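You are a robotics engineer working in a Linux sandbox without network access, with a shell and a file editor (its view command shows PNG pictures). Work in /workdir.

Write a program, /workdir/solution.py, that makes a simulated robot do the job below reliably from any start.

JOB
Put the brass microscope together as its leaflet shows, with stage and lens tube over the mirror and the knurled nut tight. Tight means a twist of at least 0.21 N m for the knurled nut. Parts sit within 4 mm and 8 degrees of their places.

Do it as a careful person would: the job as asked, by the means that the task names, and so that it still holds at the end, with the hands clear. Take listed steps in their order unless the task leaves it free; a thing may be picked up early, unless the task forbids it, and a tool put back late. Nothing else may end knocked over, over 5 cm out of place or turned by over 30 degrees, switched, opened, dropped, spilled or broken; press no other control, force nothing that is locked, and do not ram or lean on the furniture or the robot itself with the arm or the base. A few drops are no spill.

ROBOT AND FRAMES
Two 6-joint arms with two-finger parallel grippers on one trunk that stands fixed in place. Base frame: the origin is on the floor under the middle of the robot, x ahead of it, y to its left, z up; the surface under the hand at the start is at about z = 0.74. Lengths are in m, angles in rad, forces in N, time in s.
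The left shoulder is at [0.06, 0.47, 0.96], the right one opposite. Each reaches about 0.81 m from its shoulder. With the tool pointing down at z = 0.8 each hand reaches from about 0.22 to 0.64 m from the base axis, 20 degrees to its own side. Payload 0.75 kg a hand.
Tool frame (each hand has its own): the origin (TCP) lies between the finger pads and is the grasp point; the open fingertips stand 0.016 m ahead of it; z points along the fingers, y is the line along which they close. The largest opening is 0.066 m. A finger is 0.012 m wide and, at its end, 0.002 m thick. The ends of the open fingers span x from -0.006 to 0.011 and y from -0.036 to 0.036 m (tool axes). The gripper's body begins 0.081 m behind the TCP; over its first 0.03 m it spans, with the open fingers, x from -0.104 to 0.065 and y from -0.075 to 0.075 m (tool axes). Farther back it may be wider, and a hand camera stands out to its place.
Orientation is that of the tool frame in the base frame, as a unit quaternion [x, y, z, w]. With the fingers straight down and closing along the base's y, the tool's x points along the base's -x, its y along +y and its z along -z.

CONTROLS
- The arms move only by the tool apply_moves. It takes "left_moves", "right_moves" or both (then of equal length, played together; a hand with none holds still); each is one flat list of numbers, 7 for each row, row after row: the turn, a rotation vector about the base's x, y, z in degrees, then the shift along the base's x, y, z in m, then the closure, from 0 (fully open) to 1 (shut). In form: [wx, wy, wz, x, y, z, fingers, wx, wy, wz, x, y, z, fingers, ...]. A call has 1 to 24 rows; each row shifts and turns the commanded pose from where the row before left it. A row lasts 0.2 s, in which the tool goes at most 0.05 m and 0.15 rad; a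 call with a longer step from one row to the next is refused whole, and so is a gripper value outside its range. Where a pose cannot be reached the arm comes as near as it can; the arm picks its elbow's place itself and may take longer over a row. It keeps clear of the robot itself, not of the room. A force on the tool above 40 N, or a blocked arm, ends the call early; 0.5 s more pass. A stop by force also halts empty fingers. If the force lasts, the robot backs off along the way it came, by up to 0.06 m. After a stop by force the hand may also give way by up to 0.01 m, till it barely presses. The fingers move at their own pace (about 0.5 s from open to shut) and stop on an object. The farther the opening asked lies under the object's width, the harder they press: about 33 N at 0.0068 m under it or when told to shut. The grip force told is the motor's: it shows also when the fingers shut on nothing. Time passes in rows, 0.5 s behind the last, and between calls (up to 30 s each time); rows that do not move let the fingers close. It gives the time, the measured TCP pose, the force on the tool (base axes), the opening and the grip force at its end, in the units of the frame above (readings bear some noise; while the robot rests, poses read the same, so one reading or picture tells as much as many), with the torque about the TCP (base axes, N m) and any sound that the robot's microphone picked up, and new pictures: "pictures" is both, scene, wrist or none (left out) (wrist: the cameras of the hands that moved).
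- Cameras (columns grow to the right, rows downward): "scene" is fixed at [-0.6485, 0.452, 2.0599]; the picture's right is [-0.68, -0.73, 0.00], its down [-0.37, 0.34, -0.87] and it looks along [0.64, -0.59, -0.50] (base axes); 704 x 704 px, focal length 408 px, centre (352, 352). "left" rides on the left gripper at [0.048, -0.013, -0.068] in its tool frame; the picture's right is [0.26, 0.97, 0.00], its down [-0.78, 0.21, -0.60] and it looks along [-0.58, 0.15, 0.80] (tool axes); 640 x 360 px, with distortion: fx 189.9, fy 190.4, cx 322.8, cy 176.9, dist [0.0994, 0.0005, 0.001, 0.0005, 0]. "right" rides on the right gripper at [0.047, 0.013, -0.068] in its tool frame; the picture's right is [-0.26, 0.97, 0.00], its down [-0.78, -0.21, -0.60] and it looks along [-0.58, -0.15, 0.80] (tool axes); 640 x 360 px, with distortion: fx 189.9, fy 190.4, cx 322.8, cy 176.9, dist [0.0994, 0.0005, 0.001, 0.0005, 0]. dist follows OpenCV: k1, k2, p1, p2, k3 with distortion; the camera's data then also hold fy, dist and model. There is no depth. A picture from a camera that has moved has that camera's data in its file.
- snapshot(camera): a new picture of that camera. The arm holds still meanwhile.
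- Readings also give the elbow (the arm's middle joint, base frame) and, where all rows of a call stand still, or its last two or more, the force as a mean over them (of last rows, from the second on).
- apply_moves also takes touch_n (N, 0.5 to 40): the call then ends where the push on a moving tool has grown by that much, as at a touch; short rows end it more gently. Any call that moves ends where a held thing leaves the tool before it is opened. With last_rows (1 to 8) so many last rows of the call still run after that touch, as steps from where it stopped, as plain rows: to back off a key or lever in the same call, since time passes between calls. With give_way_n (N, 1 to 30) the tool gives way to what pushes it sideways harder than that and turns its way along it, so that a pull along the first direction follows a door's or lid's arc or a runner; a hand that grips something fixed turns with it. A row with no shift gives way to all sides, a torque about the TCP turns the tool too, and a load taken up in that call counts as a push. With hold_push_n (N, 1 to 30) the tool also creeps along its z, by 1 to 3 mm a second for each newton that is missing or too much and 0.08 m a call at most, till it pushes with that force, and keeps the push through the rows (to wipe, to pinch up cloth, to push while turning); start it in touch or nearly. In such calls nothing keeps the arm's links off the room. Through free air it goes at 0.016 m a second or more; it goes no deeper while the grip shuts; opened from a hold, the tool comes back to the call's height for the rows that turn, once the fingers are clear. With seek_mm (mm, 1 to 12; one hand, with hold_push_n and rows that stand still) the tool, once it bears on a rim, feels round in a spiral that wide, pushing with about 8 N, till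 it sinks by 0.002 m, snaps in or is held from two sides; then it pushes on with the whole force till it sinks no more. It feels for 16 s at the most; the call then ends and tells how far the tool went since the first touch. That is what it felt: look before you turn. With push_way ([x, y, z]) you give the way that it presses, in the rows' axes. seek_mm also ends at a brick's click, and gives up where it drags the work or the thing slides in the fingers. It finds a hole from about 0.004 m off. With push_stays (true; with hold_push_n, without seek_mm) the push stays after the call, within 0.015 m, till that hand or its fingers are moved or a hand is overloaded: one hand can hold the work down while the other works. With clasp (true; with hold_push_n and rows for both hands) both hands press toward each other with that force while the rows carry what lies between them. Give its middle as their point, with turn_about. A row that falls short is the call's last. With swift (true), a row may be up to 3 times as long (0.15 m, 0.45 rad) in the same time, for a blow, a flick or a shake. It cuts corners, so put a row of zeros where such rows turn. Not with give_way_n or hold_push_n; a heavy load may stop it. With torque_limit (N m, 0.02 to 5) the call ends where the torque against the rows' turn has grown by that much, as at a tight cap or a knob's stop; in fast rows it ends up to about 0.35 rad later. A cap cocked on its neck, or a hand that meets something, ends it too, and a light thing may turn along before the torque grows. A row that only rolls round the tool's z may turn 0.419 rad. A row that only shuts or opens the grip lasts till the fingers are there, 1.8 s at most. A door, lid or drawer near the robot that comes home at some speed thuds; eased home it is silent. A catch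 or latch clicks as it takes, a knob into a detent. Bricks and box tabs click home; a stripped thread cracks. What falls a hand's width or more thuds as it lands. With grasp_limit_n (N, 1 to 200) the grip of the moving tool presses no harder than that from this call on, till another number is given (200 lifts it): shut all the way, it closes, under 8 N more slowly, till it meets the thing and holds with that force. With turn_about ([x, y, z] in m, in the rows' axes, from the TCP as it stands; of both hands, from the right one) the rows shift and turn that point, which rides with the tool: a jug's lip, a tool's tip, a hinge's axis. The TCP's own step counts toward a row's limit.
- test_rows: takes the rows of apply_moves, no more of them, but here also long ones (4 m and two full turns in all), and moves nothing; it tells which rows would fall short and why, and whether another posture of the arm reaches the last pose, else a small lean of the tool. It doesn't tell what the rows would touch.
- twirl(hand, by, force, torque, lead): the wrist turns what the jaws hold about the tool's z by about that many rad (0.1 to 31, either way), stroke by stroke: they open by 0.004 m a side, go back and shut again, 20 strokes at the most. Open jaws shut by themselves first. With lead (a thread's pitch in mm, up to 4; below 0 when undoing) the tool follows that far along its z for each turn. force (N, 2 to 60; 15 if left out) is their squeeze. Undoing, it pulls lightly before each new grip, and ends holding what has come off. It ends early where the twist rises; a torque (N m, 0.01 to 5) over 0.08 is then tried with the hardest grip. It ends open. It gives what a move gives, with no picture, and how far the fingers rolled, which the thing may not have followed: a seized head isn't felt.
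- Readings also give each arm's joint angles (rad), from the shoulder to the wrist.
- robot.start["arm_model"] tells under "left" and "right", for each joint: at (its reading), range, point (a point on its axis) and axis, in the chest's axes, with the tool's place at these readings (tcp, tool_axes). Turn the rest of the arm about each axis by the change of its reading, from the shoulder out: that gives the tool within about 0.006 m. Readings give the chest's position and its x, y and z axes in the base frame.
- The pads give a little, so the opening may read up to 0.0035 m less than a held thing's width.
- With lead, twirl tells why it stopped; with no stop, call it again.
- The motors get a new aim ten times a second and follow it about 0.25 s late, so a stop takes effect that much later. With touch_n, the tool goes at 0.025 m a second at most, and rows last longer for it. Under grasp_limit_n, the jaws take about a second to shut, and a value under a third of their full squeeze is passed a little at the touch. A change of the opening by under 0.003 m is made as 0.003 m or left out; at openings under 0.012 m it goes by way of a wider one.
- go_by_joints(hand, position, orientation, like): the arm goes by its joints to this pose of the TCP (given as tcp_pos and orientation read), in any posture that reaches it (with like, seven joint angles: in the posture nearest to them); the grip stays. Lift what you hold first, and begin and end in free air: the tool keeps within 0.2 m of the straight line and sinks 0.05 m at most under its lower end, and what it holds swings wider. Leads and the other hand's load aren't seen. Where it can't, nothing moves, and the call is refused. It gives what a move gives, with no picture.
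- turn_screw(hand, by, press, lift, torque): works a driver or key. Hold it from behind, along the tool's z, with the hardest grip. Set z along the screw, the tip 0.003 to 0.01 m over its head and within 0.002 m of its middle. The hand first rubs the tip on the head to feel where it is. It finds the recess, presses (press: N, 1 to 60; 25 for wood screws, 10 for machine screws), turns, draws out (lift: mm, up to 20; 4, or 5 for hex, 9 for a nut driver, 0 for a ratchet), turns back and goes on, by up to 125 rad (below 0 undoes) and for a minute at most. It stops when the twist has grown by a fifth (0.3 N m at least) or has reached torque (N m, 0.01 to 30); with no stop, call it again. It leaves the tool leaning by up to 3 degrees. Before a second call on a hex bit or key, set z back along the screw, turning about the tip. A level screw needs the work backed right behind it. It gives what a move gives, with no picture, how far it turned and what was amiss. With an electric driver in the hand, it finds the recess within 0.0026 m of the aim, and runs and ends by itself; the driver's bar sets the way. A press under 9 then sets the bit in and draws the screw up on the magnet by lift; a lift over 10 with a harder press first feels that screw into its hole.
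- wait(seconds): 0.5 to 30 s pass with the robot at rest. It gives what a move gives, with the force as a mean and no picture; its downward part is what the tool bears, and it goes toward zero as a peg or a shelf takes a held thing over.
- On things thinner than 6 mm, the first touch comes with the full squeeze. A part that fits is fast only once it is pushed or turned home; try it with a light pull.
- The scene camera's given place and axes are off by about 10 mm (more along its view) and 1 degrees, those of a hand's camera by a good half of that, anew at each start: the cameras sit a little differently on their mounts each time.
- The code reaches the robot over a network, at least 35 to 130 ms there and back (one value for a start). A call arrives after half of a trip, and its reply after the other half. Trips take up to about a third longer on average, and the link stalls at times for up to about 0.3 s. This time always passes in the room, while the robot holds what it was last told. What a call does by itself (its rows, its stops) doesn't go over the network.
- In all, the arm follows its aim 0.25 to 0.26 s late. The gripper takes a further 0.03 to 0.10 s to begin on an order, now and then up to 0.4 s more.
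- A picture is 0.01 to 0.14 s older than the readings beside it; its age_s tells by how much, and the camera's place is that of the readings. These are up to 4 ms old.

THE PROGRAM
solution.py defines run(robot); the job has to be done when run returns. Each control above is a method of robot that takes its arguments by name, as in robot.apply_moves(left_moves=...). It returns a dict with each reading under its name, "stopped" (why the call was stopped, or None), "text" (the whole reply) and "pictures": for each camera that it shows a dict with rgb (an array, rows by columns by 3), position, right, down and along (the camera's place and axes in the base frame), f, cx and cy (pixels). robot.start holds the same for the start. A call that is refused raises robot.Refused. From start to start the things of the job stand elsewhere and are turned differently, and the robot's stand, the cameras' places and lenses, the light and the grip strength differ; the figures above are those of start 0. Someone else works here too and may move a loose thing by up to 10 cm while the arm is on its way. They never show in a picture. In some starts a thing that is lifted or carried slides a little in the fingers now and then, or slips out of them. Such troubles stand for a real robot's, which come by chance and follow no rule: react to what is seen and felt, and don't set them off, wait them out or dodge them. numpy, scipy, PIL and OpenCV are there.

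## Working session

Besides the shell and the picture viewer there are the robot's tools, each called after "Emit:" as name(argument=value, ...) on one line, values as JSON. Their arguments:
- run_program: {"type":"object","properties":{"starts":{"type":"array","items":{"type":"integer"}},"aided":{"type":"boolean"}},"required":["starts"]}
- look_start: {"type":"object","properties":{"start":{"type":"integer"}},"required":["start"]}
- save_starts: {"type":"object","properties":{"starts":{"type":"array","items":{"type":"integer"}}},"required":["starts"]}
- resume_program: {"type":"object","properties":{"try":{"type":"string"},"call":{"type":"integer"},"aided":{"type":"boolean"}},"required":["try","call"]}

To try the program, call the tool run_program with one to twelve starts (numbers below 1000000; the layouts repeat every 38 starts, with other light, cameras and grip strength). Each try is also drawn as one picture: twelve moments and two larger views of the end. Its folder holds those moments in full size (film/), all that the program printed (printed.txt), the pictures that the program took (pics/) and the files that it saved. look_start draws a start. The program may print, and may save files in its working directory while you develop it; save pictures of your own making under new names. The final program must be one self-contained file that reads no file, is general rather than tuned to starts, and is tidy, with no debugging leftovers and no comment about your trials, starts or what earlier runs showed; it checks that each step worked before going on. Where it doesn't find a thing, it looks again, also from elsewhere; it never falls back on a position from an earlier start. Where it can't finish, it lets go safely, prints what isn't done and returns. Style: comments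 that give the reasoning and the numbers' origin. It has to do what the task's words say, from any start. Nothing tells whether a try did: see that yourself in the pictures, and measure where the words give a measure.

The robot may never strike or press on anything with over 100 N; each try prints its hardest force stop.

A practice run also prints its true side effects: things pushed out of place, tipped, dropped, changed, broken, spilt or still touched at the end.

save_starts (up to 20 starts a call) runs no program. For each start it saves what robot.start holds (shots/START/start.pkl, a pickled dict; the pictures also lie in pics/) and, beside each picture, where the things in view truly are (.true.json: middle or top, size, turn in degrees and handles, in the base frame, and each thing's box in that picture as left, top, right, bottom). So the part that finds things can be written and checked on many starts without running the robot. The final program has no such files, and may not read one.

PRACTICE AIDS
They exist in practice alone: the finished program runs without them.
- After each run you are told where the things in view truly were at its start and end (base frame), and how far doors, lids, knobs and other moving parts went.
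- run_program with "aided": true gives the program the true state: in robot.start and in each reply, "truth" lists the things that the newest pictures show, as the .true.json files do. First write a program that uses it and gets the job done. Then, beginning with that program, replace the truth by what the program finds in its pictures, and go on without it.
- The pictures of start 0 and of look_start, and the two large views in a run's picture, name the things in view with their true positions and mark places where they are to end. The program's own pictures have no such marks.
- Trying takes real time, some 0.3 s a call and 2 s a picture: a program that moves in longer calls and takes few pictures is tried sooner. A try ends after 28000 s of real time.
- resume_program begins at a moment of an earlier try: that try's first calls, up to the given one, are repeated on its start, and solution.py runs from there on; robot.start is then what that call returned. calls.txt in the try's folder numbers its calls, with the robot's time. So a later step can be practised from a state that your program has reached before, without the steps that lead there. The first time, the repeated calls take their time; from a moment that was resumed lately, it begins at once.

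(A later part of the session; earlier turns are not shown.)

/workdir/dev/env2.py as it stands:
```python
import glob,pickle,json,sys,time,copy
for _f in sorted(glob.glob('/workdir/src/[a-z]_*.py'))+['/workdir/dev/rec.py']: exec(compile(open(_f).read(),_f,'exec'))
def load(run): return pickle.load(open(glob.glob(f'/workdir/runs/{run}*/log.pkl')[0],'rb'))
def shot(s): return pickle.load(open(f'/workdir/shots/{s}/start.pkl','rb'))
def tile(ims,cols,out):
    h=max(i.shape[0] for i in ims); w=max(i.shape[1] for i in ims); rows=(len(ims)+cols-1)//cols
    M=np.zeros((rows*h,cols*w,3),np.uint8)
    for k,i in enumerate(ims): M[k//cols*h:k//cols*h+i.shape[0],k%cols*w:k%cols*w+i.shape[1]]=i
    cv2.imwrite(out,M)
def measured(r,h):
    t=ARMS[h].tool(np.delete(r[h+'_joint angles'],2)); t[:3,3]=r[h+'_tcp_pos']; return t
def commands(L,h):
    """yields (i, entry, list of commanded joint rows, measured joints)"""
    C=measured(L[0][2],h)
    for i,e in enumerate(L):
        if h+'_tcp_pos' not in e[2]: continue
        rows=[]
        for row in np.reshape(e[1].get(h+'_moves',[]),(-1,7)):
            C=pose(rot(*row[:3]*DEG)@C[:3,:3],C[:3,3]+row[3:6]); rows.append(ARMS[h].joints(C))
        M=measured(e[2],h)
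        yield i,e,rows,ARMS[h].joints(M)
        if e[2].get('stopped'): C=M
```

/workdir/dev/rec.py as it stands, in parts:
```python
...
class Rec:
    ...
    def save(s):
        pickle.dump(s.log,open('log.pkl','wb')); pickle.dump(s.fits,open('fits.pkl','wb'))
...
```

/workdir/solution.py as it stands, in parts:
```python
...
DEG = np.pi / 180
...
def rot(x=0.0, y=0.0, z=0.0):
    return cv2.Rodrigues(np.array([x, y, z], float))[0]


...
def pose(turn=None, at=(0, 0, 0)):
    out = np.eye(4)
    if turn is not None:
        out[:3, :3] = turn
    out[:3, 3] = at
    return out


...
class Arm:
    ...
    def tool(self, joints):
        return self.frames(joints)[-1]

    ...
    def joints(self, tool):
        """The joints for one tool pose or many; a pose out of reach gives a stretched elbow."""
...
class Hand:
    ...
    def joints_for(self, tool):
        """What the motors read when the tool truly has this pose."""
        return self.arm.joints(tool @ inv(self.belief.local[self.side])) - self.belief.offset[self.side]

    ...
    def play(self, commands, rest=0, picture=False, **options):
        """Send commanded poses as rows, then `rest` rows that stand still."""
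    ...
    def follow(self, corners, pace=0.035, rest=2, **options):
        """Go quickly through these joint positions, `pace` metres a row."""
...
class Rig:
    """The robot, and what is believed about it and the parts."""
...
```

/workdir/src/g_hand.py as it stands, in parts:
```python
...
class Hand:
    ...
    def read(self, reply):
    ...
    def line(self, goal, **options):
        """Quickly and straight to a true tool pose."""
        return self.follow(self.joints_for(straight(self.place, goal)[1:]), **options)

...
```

Emit:
run_program(starts=[2,5])

```text
start 2: the program ran to its end; ended at 180 s after 66 calls; force stops 0; side effects: none; picture: runs/010_start2/film.png
truly, at the start (base frame, m): swivel mirror middle [0.43, -0.136, 0.784], turned -57.0 degrees; microscope stage middle [0.355, 0.299, 0.749], turned 134.0 degrees; brass column middle [0.398, 0.198, 0.757], turned -122.0 degrees; microscope arm middle [0.476, 0.268, 0.752], turned -146.0 degrees; lens tube middle [0.323, -0.162, 0.795], turned 64.0 degrees; black eyepiece middle [0.498, -0.006, 0.756], turned -49.0 degrees; knurled nut middle [0.26, 0.086, 0.747], turned -38.0 degrees; optics block middle [0.483, -0.119, 0.757], turned -72.0 degrees; microscope foot middle [0.413, 0.085, 0.814], turned -90.0 degrees; red plug middle [0.374, -0.297, 0.747], turned 0.0 degrees; green plug middle [0.219, -0.307, 0.747], turned 0.0 degrees; blue plug middle [0.324, -0.357, 0.747], turned 0.0 degrees; yellow plug middle [0.269, -0.352, 0.747], turned 0.0 degrees; microscope leaflet middle [0.711, 0.052, 0.873], turned -97.0 degrees
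truly, at the end (base frame, m): swivel mirror middle [0.43, -0.136, 0.784], turned -57.0 degrees; microscope stage middle [0.355, 0.299, 0.749], turned 134.0 degrees; brass column middle [0.398, 0.198, 0.757], turned -122.0 degrees; microscope arm middle [0.476, 0.268, 0.752], turned -146.0 degrees; lens tube middle [0.323, -0.162, 0.795], turned 64.0 degrees; black eyepiece middle [0.498, -0.006, 0.756], turned -49.0 degrees; knurled nut middle [0.26, 0.086, 0.747], turned -38.0 degrees; yellow plug middle [0.269, -0.352, 0.747], turned 0.0 degrees; blue plug middle [0.324, -0.357, 0.747], turned 0.0 degrees; green plug middle [0.219, -0.307, 0.747], turned 0.0 degrees; microscope foot middle [0.413, 0.085, 0.814], turned -90.0 degrees; red plug middle [0.374, -0.297, 0.747], turned 0.0 degrees; telegraph set middle [0.522, -0.565, 0.813], turned -90.0 degrees
  1. -1.  1.]
 creep 2 [-0.04  0.01  0.02  1.4   0.6   2.5 ] [-0.18  0.09 -0.62  0.12  0.5  -0.19] [-1.  1.  1. -1. -1.  1.]
 creep 3 [ 0.32 -0.04 -0.42 -2.   -0.8  -0.7 ] [ 0.25 -0.03  0.13 -0.17  0.1  -0.18] [ 1.  1.  1. -1. -1.  1.]
 creep 4 [ 0.02 -0.31 -0.06  1.1   2.   -2.  ] [-0.17 -0.25  0.86 -0.15 -0.81 -0.23] [-1.  1.  1. -1. -1.  1.]
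 creep 5 [-0.1  -0.12  0.25 -1.6  -0.9   4.2 ] [ 0.26 -0.3  -0.27 -0.26  0.43  0.58] [ 1.  1.  1. -1. -1.  1.]
 creep 6 [-0.34  0.08 -0.32  0.3  -0.5   1.2 ] [-0.15 -0.04 -0.11  0.55 -0.05 -0.59] [-1.  1.  1.  1. -1. -1.]
 creep 7 [ 0.09 -0.14 -0.02  0.    0.6  -0.4 ] [ 0.01 -0.1   0.25 -0.17 -0.18  0.02] [ 1.  1.  1. -1. -1.  1.]
 creep 8 [ 0.1  -0.06 -0.05 -0.5   0.3   0.9 ] [ 0.05 -0.14  0.05 -0.12  0.12  0.02] [ 1.  1.  1. -1. -1.  1.]
POSE (0.33, 0.25, 1.0) 0 250 [ 39.17  -1.03 102.81   0.    78.21 109.17]
 arrive [ 0.85 -2.06  0.43  2.3  -1.6  13.5 ]
 poise False [-0.02 -0.03  0.07 -1.4   2.3  -0.7 ] [-0.15 -0.46  0.68 -0.   -0.25 -0.08] [-1.  1.  1.  1. -1. -1.] 16
 poise False [-0.07  0.09 -0.08 -0.4   0.5   0.5 ] [-0.09 -0.12  0.04  0.11  0.1  -0.19] [-1.  1.  1.  1. -1. -1.] 15
 poise False [ 0.28  0.17  0.39 -1.1   0.8  -1.7 ] [ 0.08  0.02  0.31 -0.11 -0.02  0.49] [-1.  1.  1.  1. -1. -1.] 15
 poise False [-0.14 -0.   -0.31  1.2   0.3   0.1 ] [-0.23  0.07 -0.11  0.11 -0.06 -0.56] [-1.  1.  1.  1. -1. -1.] 10
 poise False [-0.07 -0.35  0.15 -0.7   0.3   0.6 ] [ 0.13 -0.36  0.31 -0.17 -0.27  0.32] [-1.  1.  1.  1. -1. -1.] 16
 poise False [-0.12  0.12  0.11  1.2  -0.4   0.1 ] [-0.17  0.23 -0.29  0.17  0.09 -0.1 ] [-1.  1.  1.  1. -1. -1.] 10
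 creep 1 [-0.07  0.09 -0.47 -1.6  -1.3  -0.8 ] [ 0.27 -0.03  0.19  0.11 -0.14 -0.23] [ 1.  1.  1.  1. -1. -1.]
 creep 2 [0.28 0.17 0.04 0.7  1.7  0.9 ] [-0.23  0.06 -0.25 -0.11  0.5  -0.15] [-1.  1.  1.  1. -1. -1.]
 creep 3 [-0.13 -0.16 -0.1  -1.2  -0.9  -0.8 ] [ 0.24 -0.15  0.34  0.   -0.4   0.14] [ 1.  1.  1.  1. -1. -1.]
 creep 4 [-0.18  0.03  0.35  0.7   1.1   1.9 ] [-0.31 -0.19 -0.15  0.17  0.25 -0.01] [-1.  1.  1.  1. -1. -1.]
 creep 5 [ 0.09  0.11 -0.21 -0.9  -0.7   0.1 ] [ 0.18  0.03 -0.06 -0.    0.17 -0.03] [ 1.  1.  1.  1. -1. -1.]
 creep 6 [-0.06 -0.07  0.07  0.7   0.7  -0.3 ] [-0.16 -0.02  0.08  0.   -0.16 -0.09] [-1.  1.  1.  1. -1. -1.]
 creep 7 [-0.1   0.04  0.06 -0.2   0.4   0.6 ] [-0.09 -0.14  0.05  0.11  0.06 -0.08] [ 1.  1.  1.  1. -1. -1.]
 creep 8 [ 0.25 -0.1  -0.39 -1.1  -0.7  -0.4 ] [ 0.35  0.01  0.07 -0.29 -0.    0.08] [ 1.  1.  1.  1. -1. -1.]

start 5: the program ran to its end; ended at 172 s after 67 calls; force stops 0; side effects: none; picture: runs/010_start5/film.png
truly, at the start (base frame, m): swivel mirror middle [0.427, -0.241, 0.784], turned -71.0 degrees; microscope stage middle [0.341, 0.166, 0.749], turned 147.0 degrees; brass column middle [0.446, -0.162, 0.757], turned -60.0 degrees; microscope arm middle [0.502, 0.151, 0.752], turned 174.0 degrees; lens tube middle [0.343, 0.037, 0.795], turned -149.0 degrees; knurled nut middle [0.335, -0.356, 0.747], turned -118.0 degrees; microscope foot middle [0.462, -0.015, 0.814], turned -90.0 degrees; red plug middle [0.424, -0.397, 0.747], turned 0.0 degrees; blue plug middle [0.374, -0.457, 0.747], turned 0.0 degrees; yellow plug middle [0.319, -0.452, 0.747], turned 0.0 degrees; green plug middle [0.269, -0.407, 0.747], turned 0.0 degrees; optics block middle [0.483, -0.237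, 0.757], turned -86.0 degrees; microscope leaflet middle [0.764, 0.035, 0.873], turned -87.0 degrees
truly, at the end (base frame, m): swivel mirror middle [0.427, -0.241, 0.784], turned -71.0 degrees; microscope stage middle [0.341, 0.166, 0.749], turned 147.0 degrees; brass column middle [0.446, -0.162, 0.757], turned -60.0 degrees; microscope arm middle [0.502, 0.151, 0.752], turned 174.0 degrees; lens tube middle [0.343, 0.037, 0.795], turned -149.0 degrees; black eyepiece middle [0.589, -0.12, 0.756], turned 153.0 degrees; knurled nut middle [0.335, -0.356, 0.747], turned -118.0 degrees; green plug middle [0.269, -0.407, 0.747], turned 0.0 degrees; yellow plug middle [0.319, -0.452, 0.747], turned 0.0 degrees; blue plug middle [0.374, -0.457, 0.747], turned 0.0 degrees; red plug middle [0.424, -0.397, 0.747], turned 0.0 degrees; optics block middle [0.483, -0.237, 0.757], turned -86.0 degrees; microscope foot middle [0.462, -0.015, 0.814], turned -90.0 degrees; telegraph set middle [0.572, -0.665, 0.813], turned -90.0 degrees
.  1.  1. -1. -1.  1.]
 creep 2 [-0.37  0.52  0.18 -0.4  -0.5  -2.1 ] [-0.12  0.1   0.2   0.61 -0.22  0.04] [-1. -1.  1.  1. -1.  1.]
 creep 3 [ 0.26 -0.4  -0.06 -0.2   0.6   3.8 ] [ 0.13 -0.24 -0.29 -0.51  0.45  0.1 ] [ 1. -1.  1. -1. -1.  1.]
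 creep 4 [-0.22 -0.05 -0.05 -1.6   0.5  -1.9 ] [ 0.04 -0.43  1.13  0.12 -0.9  -0.01] [-1.  1.  1.  1. -1.  1.]
 creep 5 [-0.39 -0.05  0.07 -0.5   0.2   1.9 ] [-0.05 -0.37  0.33  0.23 -0.28 -0.  ] [-1.  1.  1.  1. -1.  1.]
 creep 6 [ 0.34  0.02  0.07  2.1   1.6  -0.9 ] [-0.21  0.26 -0.34 -0.16  0.33 -0.13] [-1.  1.  1. -1. -1.  1.]
 creep 7 [ 0.35 -0.08 -0.19 -0.7  -1.4  -0.1 ] [ 0.25  0.25 -0.45 -0.35  0.4   0.12] [ 1.  1.  1. -1. -1.  1.]
 creep 8 [ 0.07  0.06 -0.07 -1.9  -0.3  -4.6 ] [ 0.17  0.01  0.86 -0.07 -0.78  0.14] [-1.  1.  1.  1. -1.  1.]
POSE (0.33, 0.25, 1.0) 0 250 [ 39.17  -1.03 102.81   0.    78.21 109.17]
 arrive [ 0.55 -2.85 -0.19  2.4  -1.4  16.7 ]
 poise False [-0.4   0.13  0.56 -0.9   3.2  -0.6 ] [-0.54 -0.57  0.79  0.4  -0.37 -0.07] [-1.  1.  1.  1. -1. -1.] 16
 poise False [ 0.23 -0.16 -0.16 -0.3   0.7   0.7 ] [ 0.1  -0.14  0.02 -0.29  0.13  0.  ] [-1.  1.  1.  1. -1. -1.] 18
 poise False [-0.09  0.33  0.25 -0.1   0.7  -1.  ] [-0.24  0.07  0.11  0.29  0.01 -0.05] [-1.  1.  1.  1. -1. -1.] 3
 poise False [-0.24 -0.29 -0.39 -0.4  -1.8   1.7 ] [ 0.27 -0.15 -0.15  0.   -0.08 -0.12] [-1.  1.  1.  1. -1. -1.] 16
 poise False [-0.02 -0.03 -0.1  -0.2  -0.4   0.  ] [ 0.07 -0.    0.   -0.   -0.03 -0.03] [-1.  1.  1.  1. -1. -1.] 4
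 poise False [-0.02 -0.03 -0.1  -0.3  -0.3  -0.2 ] [ 0.07 -0.02  0.06 -0.   -0.08 -0.03] [-1.  1.  1.  1. -1. -1.] 3
 creep 1 [0.05 0.06 0.02 0.6  1.9  0.5 ] [-0.31 -0.1   0.03 -0.    0.16 -0.29] [-1.  1.  1.  1. -1. -1.]
 creep 2 [-0.03  0.13  0.22 -0.3  -0.5  -1.  ] [ 0.03  0.11  0.06  0.11 -0.09  0.22] [ 1.  1.  1.  1. -1. -1.]
 creep 3 [ 0.03 -0.14  0.1  -0.7   1.    0.  ] [ 0.01 -0.27  0.33 -0.11 -0.15  0.14] [ 1.  1.  1.  1. -1. -1.]
 creep 4 [ 0.32  0.14 -0.15  0.   -1.1   0.4 ] [ 0.23  0.3  -0.44 -0.17  0.45  0.14] [ 1.  1.  1.  1. -1. -1.]
 creep 5 [-0.26 -0.06  0.13  1.4   0.5  -0.8 ] [-0.3   0.06  0.09  0.17 -0.35 -0.23] [-1.  1.  1.  1. -1. -1.]
 creep 6 [ 0.21  0.08 -0.31 -1.   -1.1   0.7 ] [ 0.31  0.06 -0.22 -0.11  0.35  0.03] [ 1.  1.  1.  1. -1. -1.]
 creep 7 [0.04 0.22 0.23 0.5  2.3  0.7 ] [-0.41 -0.12  0.    0.11  0.31 -0.22] [-1.  1.  1.  1. -1. -1.]
 creep 8 [-0.12 -0.31 -0.15 -0.7  -2.1  -0.1 ] [ 0.4  -0.05  0.08 -0.11 -0.36  0.3 ] [ 1.  1.  1.  1. -1. -1.]
```

```bash
cd /workdir; cat > dev/e7.py <<'E'
def aim(lean,az,roll=0): return rot(z=az)@rot(y=lean)@rot(x=np.pi)@rot(z=roll)
def run(robot):
    R=Rec(robot)
    try: work(R)
    finally: R.save()
def work(R):
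    rig=Rig(R); H=rig.hands
    H['right'].follow(H['right'].joints_for(pose(aim(0,np.pi),(0.28,-0.42,1.02))))
    h=H['left']
    T=pose(aim(0,180*DEG),(0.43,0.11,0.98)); h.follow(h.joints_for(T)); q=h.arm.joints(h.command); h.bias[:]=0
    for j in (0,1,2,4,5):
        R.tag=f'stair {j}'
        for s in [1]*10+[-1]*20+[1]*20+[-1]*10:
            q=q+np.eye(6)[j]*s*0.1*DEG; h.play(h.arm.tool(q[None]),rest=0)
    for j in (0,1,2):
        for rate in (0.1,0.25,0.6):
            R.tag=f'ramp {j} {rate}'
            for s in (1,-1,1,-1):
                n=int(round(2.4/rate)); qs=q+np.outer(np.arange(1,n+1),np.eye(6)[j])*s*rate*DEG; q=qs[-1]; h.play(h.arm.tool(qs),rest=0)
                R.wait(seconds=1)
E
cat src/[a-g]_*.py dev/rec.py dev/e7.py > solution.py
```

```text
(no output)
```

Emit:
run_program(starts=[2,5,11], aided=true)

```text
start 2: the program ran to its end; ended at 408 s after 374 calls; force stops 0; side effects: none; picture: runs/011_start2/film.png
truly, at the start (base frame, m): swivel mirror middle [0.43, -0.136, 0.784], turned -57.0 degrees; microscope stage middle [0.355, 0.299, 0.749], turned 134.0 degrees; brass column middle [0.398, 0.198, 0.757], turned -122.0 degrees; microscope arm middle [0.476, 0.268, 0.752], turned -146.0 degrees; lens tube middle [0.323, -0.162, 0.795], turned 64.0 degrees; black eyepiece middle [0.498, -0.006, 0.756], turned -49.0 degrees; knurled nut middle [0.26, 0.086, 0.747], turned -38.0 degrees; optics block middle [0.483, -0.119, 0.757], turned -72.0 degrees; microscope foot middle [0.413, 0.085, 0.814], turned -90.0 degrees; red plug middle [0.374, -0.297, 0.747], turned 0.0 degrees; green plug middle [0.219, -0.307, 0.747], turned 0.0 degrees; blue plug middle [0.324, -0.357, 0.747], turned 0.0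 degrees; yellow plug middle [0.269, -0.352, 0.747], turned 0.0 degrees; microscope leaflet middle [0.711, 0.052, 0.873], turned -97.0 degrees
truly, at the end (base frame, m): swivel mirror middle [0.43, -0.136, 0.784], turned -57.0 degrees; microscope stage middle [0.355, 0.299, 0.749], turned 134.0 degrees; brass column middle [0.398, 0.198, 0.757], turned -122.0 degrees; microscope arm middle [0.476, 0.268, 0.752], turned -146.0 degrees; lens tube middle [0.323, -0.162, 0.795], turned 64.0 degrees; black eyepiece middle [0.498, -0.006, 0.756], turned -49.0 degrees; knurled nut middle [0.26, 0.086, 0.747], turned -38.0 degrees; microscope foot middle [0.413, 0.085, 0.814], turned -90.0 degrees; yellow plug middle [0.269, -0.352, 0.747], turned 0.0 degrees; blue plug middle [0.324, -0.357, 0.747], turned 0.0 degrees; green plug middle [0.219, -0.307, 0.747], turned 0.0 degrees; red plug middle [0.374, -0.297, 0.747], turned 0.0 degrees; microscope leaflet middle [0.711, 0.052, 0.873], turned -97.0 degrees; optics block middle [0.483, -0.119, 0.757], turned -72.0 degrees; telegraph set middle [0.522, -0.565, 0.813], turned -90.0 degrees

start 5: the program ran to its end; ended at 407 s after 374 calls; force stops 0; side effects: none; picture: runs/011_start5/film.png
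truly, at the start (base frame, m): swivel mirror middle [0.427, -0.241, 0.784], turned -71.0 degrees; microscope stage middle [0.341, 0.166, 0.749], turned 147.0 degrees; brass column middle [0.446, -0.162, 0.757], turned -60.0 degrees; microscope arm middle [0.502, 0.151, 0.752], turned 174.0 degrees; lens tube middle [0.343, 0.037, 0.795], turned -149.0 degrees; knurled nut middle [0.335, -0.356, 0.747], turned -118.0 degrees; microscope foot middle [0.462, -0.015, 0.814], turned -90.0 degrees; red plug middle [0.424, -0.397, 0.747], turned 0.0 degrees; blue plug middle [0.374, -0.457, 0.747], turned 0.0 degrees; yellow plug middle [0.319, -0.452, 0.747], turned 0.0 degrees; green plug middle [0.269, -0.407, 0.747], turned 0.0 degrees; optics block middle [0.483, -0.237, 0.757], turned -86.0 degrees; microscope leaflet middle [0.764, 0.035, 0.873], turned -87.0 degrees
truly, at the end (base frame, m): swivel mirror middle [0.427, -0.241, 0.784], turned -71.0 degrees; microscope stage middle [0.341, 0.166, 0.749], turned 147.0 degrees; brass column middle [0.446, -0.162, 0.757], turned -60.0 degrees; microscope arm middle [0.502, 0.151, 0.752], turned 174.0 degrees; lens tube middle [0.343, 0.037, 0.795], turned -149.0 degrees; knurled nut middle [0.335, -0.356, 0.747], turned -118.0 degrees; microscope foot middle [0.462, -0.015, 0.814], turned -90.0 degrees; green plug middle [0.269, -0.407, 0.747], turned 0.0 degrees; yellow plug middle [0.319, -0.452, 0.747], turned 0.0 degrees; blue plug middle [0.374, -0.457, 0.747], turned 0.0 degrees; red plug middle [0.424, -0.397, 0.747], turned 0.0 degrees; microscope leaflet middle [0.764, 0.035, 0.873], turned -87.0 degrees; optics block middle [0.483, -0.237, 0.757], turned -86.0 degrees; telegraph set middle [0.572, -0.665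, 0.813], turned -90.0 degrees

start 11: the program ran to its end; ended at 430 s after 374 calls; force stops 0; side effects: none; picture: runs/011_start11/film.png
truly, at the start (base frame, m): swivel mirror middle [0.346, -0.029, 0.784], turned -64.0 degrees; microscope stage middle [0.52, 0.254, 0.749], turned -100.0 degrees; brass column middle [0.279, 0.201, 0.757], turned -127.0 degrees; microscope arm middle [0.582, -0.04, 0.752], turned 40.0 degrees; lens tube middle [0.275, -0.171, 0.795], turned 175.0 degrees; black eyepiece middle [0.352, -0.09, 0.756], turned 70.0 degrees; knurled nut middle [0.264, 0.024, 0.747], turned -137.0 degrees; microscope foot middle [0.463, 0.135, 0.814], turned -90.0 degrees; optics block middle [0.401, -0.018, 0.757], turned -79.0 degrees; green plug middle [0.269, -0.257, 0.747], turned 0.0 degrees; red plug middle [0.424, -0.247, 0.747], turned 0.0 degrees; yellow plug middle [0.319, -0.302, 0.747], turned 0.0 degrees; blue plug middle [0.374, -0.307, 0.747], turned 0.0 degrees
truly, at the end (base frame, m): swivel mirror middle [0.346, -0.029, 0.784], turned -64.0 degrees; microscope stage middle [0.52, 0.254, 0.749], turned -100.0 degrees; brass column middle [0.279, 0.201, 0.757], turned -127.0 degrees; microscope arm middle [0.582, -0.04, 0.752], turned 40.0 degrees; lens tube middle [0.275, -0.171, 0.795], turned 175.0 degrees; black eyepiece middle [0.352, -0.09, 0.756], turned 70.0 degrees; knurled nut middle [0.264, 0.024, 0.747], turned -137.0 degrees; microscope foot middle [0.463, 0.135, 0.814], turned -90.0 degrees; optics block middle [0.401, -0.018, 0.757], turned -79.0 degrees; yellow plug middle [0.319, -0.302, 0.747], turned 0.0 degrees; blue plug middle [0.374, -0.307, 0.747], turned 0.0 degrees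; green plug middle [0.269, -0.257, 0.747], turned 0.0 degrees; red plug middle [0.424, -0.247, 0.747], turned 0.0 degrees; microscope leaflet middle [0.783, 0.179, 0.873], turned -87.0 degrees; telegraph set middle [0.572, -0.515, 0.813], turned -90.0 degrees
```

```bash
cd /workdir; python3 -c "import matplotlib" ; cat > /tmp/t.py <<'E'
exec(open('/workdir/dev/env2.py').read())
ims=[]
for run in ('011_start2','011_start5','011_start11'):
    L=load(run); D={}; last=None
    for i,e,rows,q in commands(L,'left'):
        if rows: last=rows[-1]
        D.setdefault(e[3],[]).append((last,q,e[2]['left_ft_force']))
    for j in (0,1,2,4,5):
        d=D[f'stair {j}']; c=np.array([x[0] for x in d])/DEG; q=np.array([x[1] for x in d])/DEG
        im=np.full((330,380,3),255,np.uint8)
        for g in np.arange(-1,1.1,0.5): cv2.line(im,(0,int(165-g*130)),(380,int(165-g*130)),(220,220,220))
        P=lambda y:np.c_[10+np.arange(len(y))*6,165-y*130].astype(np.int32)
        cv2.polylines(im,[P(c[:,j]-c[-1,j])],False,(0,0,0))
        for k,col in zip((0,1,2,4),((0,0,255),(0,160,0),(255,0,0),(0,160,200))):
            if k!=j: cv2.polylines(im,[P(q[:,k]-q[0,k])],False,col)
        y=P(q[:,j]-(q[25:,j].max()+q[25:,j].min())/2); cv2.polylines(im,[y],False,(200,0,200),2)
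        cv2.putText(im,f'{run} j{j}',(3,14),0,0.5,(0,0,0)); ims.append(im)
    for t in D:
        if t.startswith('ramp'):
            j=int(t.split()[1]); print(run,t,np.array([(x[0][j]-x[1][j])/DEG for x in D[t]]))
tile(ims,5,'pics/a.png')
E
python3 /tmp/t.py
```

```text
011_start2 ramp 0 0.1 [ 0.47  0.46 -0.15 -0.14  0.49  0.44 -0.15 -0.14]
011_start2 ramp 0 0.25 [ 0.36  0.35 -0.24 -0.22  0.42  0.4  -0.17 -0.15]
011_start2 ramp 0 0.6 [ 0.35  0.34 -0.19 -0.18  0.36  0.34 -0.16 -0.16]
011_start2 ramp 1 0.1 [ 0.88  0.9  -1.06 -1.01  0.76  0.74 -1.17 -1.19]
011_start2 ramp 1 0.25 [ 1.07  0.96 -1.34 -0.9   0.67  0.65 -1.36 -1.25]
011_start2 ramp 1 0.6 [ 0.95  0.86 -1.17 -1.15  0.78  0.61 -0.89 -0.73]
011_start2 ramp 2 0.1 [-0.51 -0.59 -0.74 -0.63 -0.69 -0.72 -0.68 -0.96]
011_start2 ramp 2 0.25 [-0.43 -0.5  -0.79 -0.67 -0.62 -0.67 -1.09 -1.12]
011_start2 ramp 2 0.6 [-0.54 -0.39 -0.77 -0.88 -0.53 -0.56 -0.59 -0.64]
011_start5 ramp 0 0.1 [ 0.53  0.53 -0.38 -0.36  0.73  0.54 -0.2  -0.07]
011_start5 ramp 0 0.25 [ 0.54  0.43 -0.27 -0.25  0.52  0.51 -0.05 -0.05]
011_start5 ramp 0 0.6 [ 0.37  0.36 -0.15 -0.18  0.23  0.22 -0.24 -0.19]
011_start5 ramp 1 0.1 [ 0.69  0.73 -1.03 -1.03  0.67  0.74 -1.14 -1.14]
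011_start5 ramp 1 0.25 [ 1.11  1.02 -1.25 -1.21  0.88  0.81 -1.08 -0.83]
011_start5 ramp 1 0.6 [ 0.64  0.69 -1.16 -1.08  0.37  0.35 -0.59 -0.57]
011_start5 ramp 2 0.1 [0.45 0.44 0.22 0.23 0.8  0.7  0.44 0.6 ]
011_start5 ramp 2 0.25 [-0.18 -0.34 -0.11  0.01  0.62  0.66  0.29  0.4 ]
011_start5 ramp 2 0.6 [ 0.58  0.3  -0.65 -0.41  0.11  0.34 -0.25  0.34]
011_start11 ramp 0 0.1 [ 0.38  0.37 -0.22 -0.16  0.4   0.38 -0.32 -0.31]
011_start11 ramp 0 0.25 [ 0.18  0.15 -0.4  -0.38  0.38  0.37 -0.37 -0.36]
011_start11 ramp 0 0.6 [ 0.21  0.2  -0.26 -0.25  0.34  0.3  -0.19 -0.17]
011_start11 ramp 1 0.1 [ 0.61  0.55 -1.35 -1.45  0.13  0.24 -1.39 -1.4 ]
011_start11 ramp 1 0.25 [ 0.18  0.16 -1.61 -1.57  0.63  0.51 -1.33 -1.22]
011_start11 ramp 1 0.6 [ 0.26  0.2  -1.55 -1.45  0.19  0.06 -1.57 -1.36]
011_start11 ramp 2 0.1 [-0.16 -0.19 -0.09  0.08 -0.    0.14 -0.39 -0.45]
011_start11 ramp 2 0.25 [-0.55 -0.68 -1.   -0.83  0.23  0.08 -0.43 -0.3 ]
011_start11 ramp 2 0.6 [ 0.12  0.2  -0.35 -0.25 -0.51 -0.58 -0.74 -0.67]Traceback (most recent call last):
  File "<string>", line 1, in <module>
    import matplotlib
ModuleNotFoundError: No module named 'matplotlib'
```

View /workdir/pics/a.png

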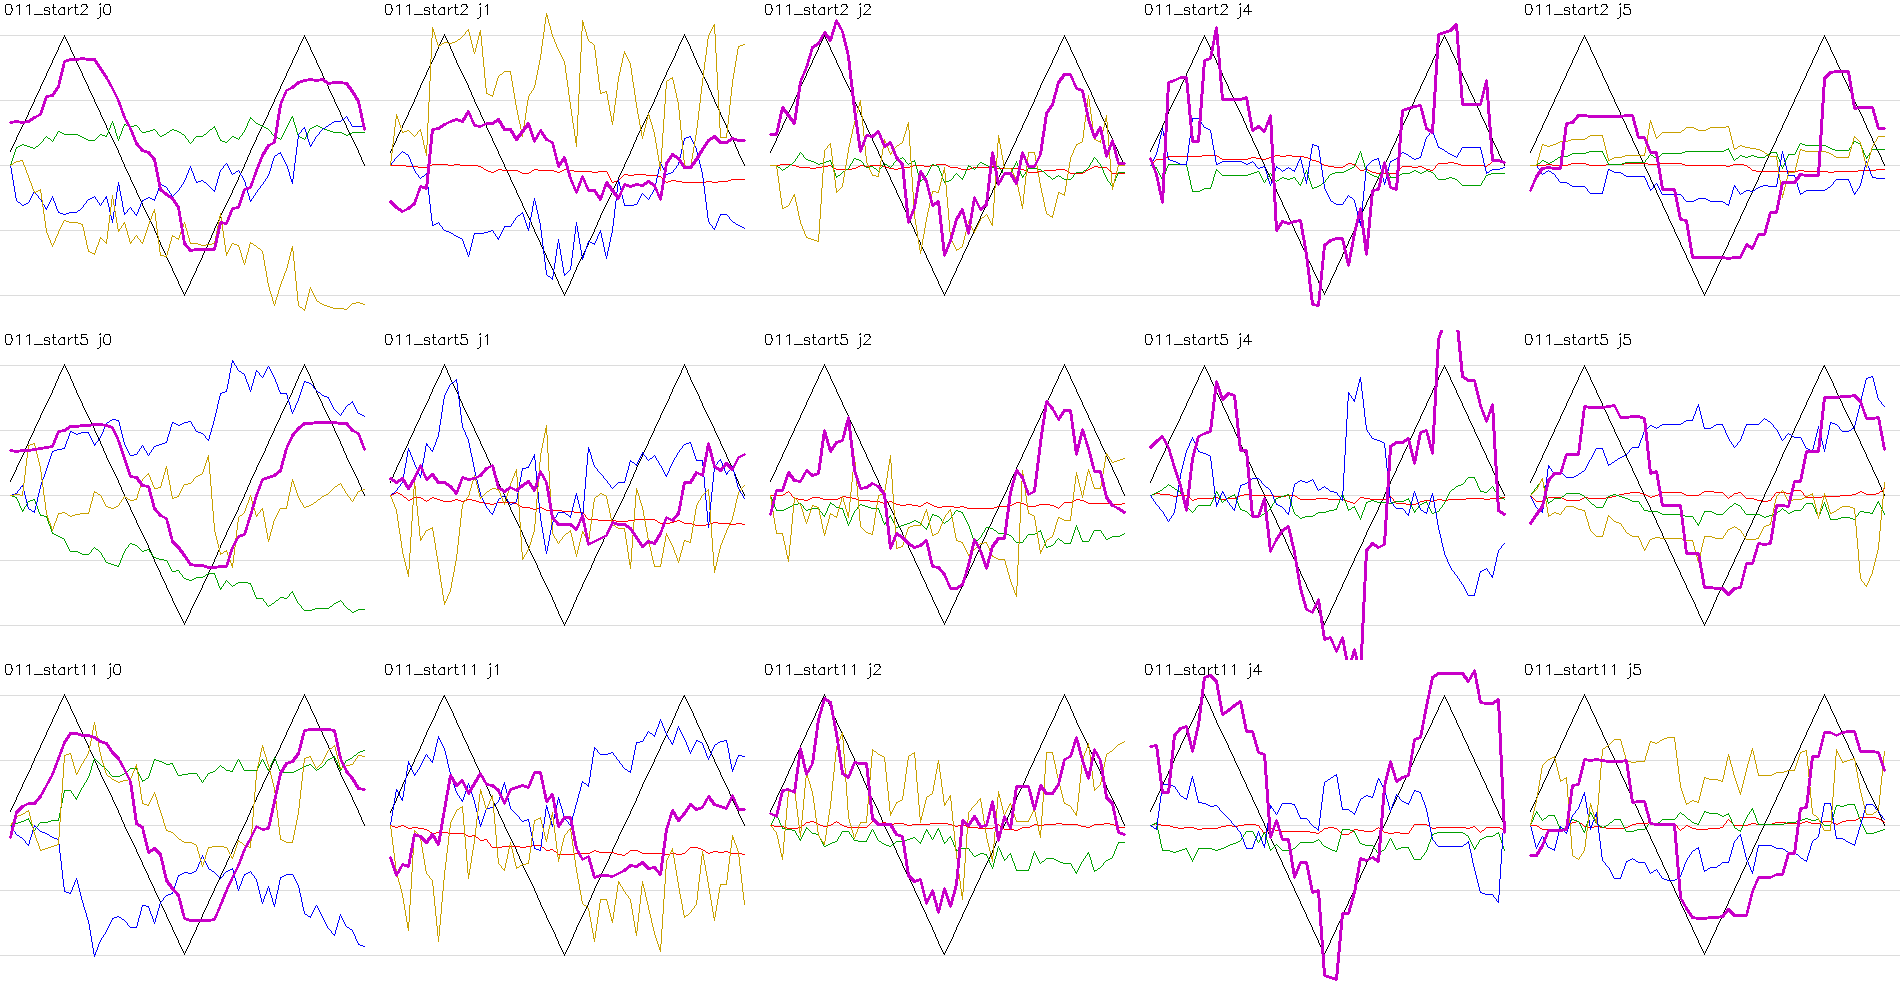

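```bash
cd /workdir; ls; ls src dev runs; wc -l src/*.py dev/*.py; cat src/a_math.py src/b_solid.py
```

```text
dev
pics
runs
shots
solution.py
src
start0
dev:
P.json
Pnew.json
bundle.py
crops.py
dims.py
e1.py
e2.py
e3.py
e4.py
e5.py
e6.py
e7.py
env.py
env2.py
kin.py
layouts.py
lib0.py
lib1.py
logpics.py
models.py
mont.py
rec.py

runs:
002_start1
004_start0
005_start0
006_start0
007_start2
008_start13
008_start22
008_start8
009_start2
010_start2
010_start5
011_start11
011_start2
011_start5

src:
a_math.py
b_solid.py
c_view.py
d_parts.py
e_arm.py
f_belief.py
g_hand.py
   75 src/a_math.py
  117 src/b_solid.py
  235 src/c_view.py
   91 src/d_parts.py
   87 src/e_arm.py
  109 src/f_belief.py
  184 src/g_hand.py
  102 dev/bundle.py
   15 dev/crops.py
   57 dev/dims.py
   21 dev/e1.py
   28 dev/e2.py
   47 dev/e3.py
   33 dev/e4.py
  128 dev/e5.py
   20 dev/e6.py
   20 dev/e7.py
   30 dev/env.py
   22 dev/env2.py
   27 dev/kin.py
   10 dev/layouts.py
   38 dev/lib0.py
   62 dev/lib1.py
   17 dev/logpics.py
   92 dev/models.py
   15 dev/mont.py
   23 dev/rec.py
 1705 total
import functools

import cv2
import numpy as np
from scipy import ndimage
from scipy.spatial import ConvexHull
from scipy.spatial.transform import Rotation

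MM = 1e-3
DEG = np.pi / 180
UP = np.array([0.0, 0.0, 1.0])


# ------------------------------------------------------------------ poses
# A pose is a 4 x 4 matrix. A small change of a pose is six numbers in the
# pose's own frame: a rotation vector, then a shift.

def rot(x=0.0, y=0.0, z=0.0):
    return cv2.Rodrigues(np.array([x, y, z], float))[0]


def rotvec(matrix):
    return Rotation.from_matrix(matrix[..., :3, :3]).as_rotvec()


def pose(turn=None, at=(0, 0, 0)):
    out = np.eye(4)
    if turn is not None:
        out[:3, :3] = turn
    out[:3, 3] = at
    return out


def shift(x=0.0, y=0.0, z=0.0):
    return pose(at=(x, y, z))


def inv(p):
    return pose(p[:3, :3].T, -p[:3, :3].T @ p[:3, 3])


def apply(p, points):
    return np.asarray(points) @ p[:3, :3].T + p[:3, 3]


def changed(p, change):
    return p @ pose(rot(*change[:3]), change[3:])


def change_from(a, b):
    step = inv(a) @ b
    return np.r_[rotvec(step), step[:3, 3]]


def carry_change(p):
    """The matrix that takes a change in frame a to frame b, for p = a as seen from b."""
    turn = p[:3, :3]
    return np.block([[turn, np.zeros((3, 3))], [np.cross(p[:3, 3], turn.T).T, turn]])


def spread(turn, move):
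    """Covariance of a pose from standard deviations, each one number or three."""
    return np.diag(np.r_[np.broadcast_to(turn, 3), np.broadcast_to(move, 3)] ** 2)


def heading(p):
    return np.arctan2(p[1, 0], p[0, 0])


def wrap(angle):
    return (angle + np.pi) % (2 * np.pi) - np.pi


def norm(v):
    return np.linalg.norm(v, axis=-1)


# ------------------------------------------------------------------ solids
WOOD, BRASS, BLACK, STEEL, RED, SHADE, ANY = range(7)


class Hull:
    """A convex shape: its planes, and its edges with the normals of the two faces at each."""

    def __init__(self, points):
        self.points = np.asarray(points, float)
        hull = ConvexHull(self.points)
        self.planes = hull.equations[np.unique(hull.equations.round(6), axis=0, return_index=True)[1]]
        face, side = np.nonzero(hull.neighbors > np.arange(len(hull.neighbors))[:, None])
        normals = np.stack([hull.equations[face, :3], hull.equations[hull.neighbors[face, side], :3]], 1)
        bend = (normals[:, 0] * normals[:, 1]).sum(1)
        real = bend < 1 - 1e-7
        self.ends = np.c_[hull.simplices[face, (side + 1) % 3], hull.simplices[face, (side + 2) % 3]][real]
        self.normals = normals[real]
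        self.sharp = bend[real] < np.cos(35 * DEG)
        self.triangles = self.points[hull.simplices]

    def skin(self, spacing):
        """Points all over the surface."""
        points = []
        for a, b, c in self.triangles:
            n = int(max(norm(a - b), norm(b - c), norm(c - a)) / spacing) + 1
            i, j = np.nonzero(np.add.outer(np.arange(n + 1), np.arange(n + 1)) <= n)
            points.append(a + np.outer(i / n, b - a) + np.outer(j / n, c - a))
        return np.vstack(points)

    def distance(self, points):
        """At least how far outside the shape the points lie; below zero inside."""
        return (self.planes[:, :3] @ points.T + self.planes[:, 3:]).max(0)

    def span(self, origin, rays, margin=0.0):
        """Where each ray enters and leaves the shape, and the normals there."""
        slope = rays @ self.planes[:, :3].T
        slope[np.abs(slope) < 1e-9] = 1e-9
        t = (margin - self.planes[:, :3] @ origin - self.planes[:, 3]) / slope
        enter, leave = np.where(slope < 0, t, -np.inf), np.where(slope > 0, t, np.inf)
        return enter.max(1), leave.min(1), self.planes[enter.argmax(1), :3], self.planes[leave.argmin(1), :3]


class Solid:
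    """A convex piece of one material, with a convex hole if it has one. Points are in mm."""

    def __init__(self, stuff, points, hole=None):
        self.stuff = stuff
        self.hull = Hull(np.asarray(points) * MM)
        self.hole = None if hole is None else Hull(np.asarray(hole) * MM)
        self.middle = (self.hull.points.min(0) + self.hull.points.max(0)) / 2
        self.radius = norm(self.hull.points - self.middle).max()

    def cast(self, origin, rays):
        """For the unit rays that hit: their numbers, the distance, the normal and the material."""
        towards = self.middle - origin
        near = np.nonzero(towards @ towards - (rays @ towards) ** 2 < self.radius ** 2)[0]
        enter, leave, normal, _ = self.hull.span(origin, rays[near])
        stuff = np.full(len(near), self.stuff)
        if self.hole is not None:
            first, last, _, wall = self.hole.span(origin, rays[near], 1e-5)
            inside = (first < enter) & (last > enter)
            enter = np.where(inside, last, enter)
            normal[inside], stuff[inside] = -wall[inside], SHADE
        hit = (enter < leave) & (enter > 0)
        return near[hit], enter[hit], normal[hit], stuff[hit]


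def box(x, y, z):
    return np.array([(a, b, c) for a in x for b in y for c in z], float)


def slab(x, y, height, top, bottom, corner):
    """A box on the table with rounded edges; the last three numbers are their radii."""
    steps = np.linspace(0, np.pi / 2, 4)
    points = []
    for radius, level, way in ((top, height - top, 1), (bottom, bottom, -1)):
        for rise in steps:
            bend = corner * np.cos(rise) + 0.01
            for angle in steps:
                dx, dy = radius * (1 - np.cos(rise)) + bend * (1 - np.array([np.cos(angle), np.sin(angle)]))
                points.append(box((x[0] + dx, x[1] - dx), (y[0] + dy, y[1] - dy), [level + way * radius * np.sin(rise)]))
    return np.vstack(points)


def lathe(*profile, x=0.0):
    """A round shape about an upright axis at x, from (diameter, height) pairs."""
    angle = np.arange(24) * np.pi / 12
    # 0.503: a polygon of 24 sides with the circle's mean radius.
    return np.vstack([np.c_[x + 0.503 * d * np.cos(angle), 0.503 * d * np.sin(angle), np.full(24, z)]
                      for d, z in profile])


def drum(diameter, low, high, x=0.0):
    return lathe((diameter, low), (diameter, high), x=x)


def square(side, low, high):
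    return box((-side / 2, side / 2), (-side / 2, side / 2), (low, high))


def cast(things, rays):
    """What the camera's rays meet first among things, a list of (solids, pose in the camera)."""
    depth = np.full(len(rays), np.inf)
    normal = np.zeros((len(rays), 3))
    stuff = np.full(len(rays), WOOD)
    owner = np.full(len(rays), -1)
    for number, (solids, place) in enumerate(things):
        origin, local = inv(place)[:3, 3], rays @ place[:3, :3]
        for solid in solids:
            which, far, facing, material = solid.cast(origin, local)
            first = far < depth[which]
            which = which[first]
            depth[which], stuff[which], owner[which] = far[first], material[first], number
            normal[which] = facing[first] @ place[:3, :3].T
    return depth, normal, stuff, owner
```

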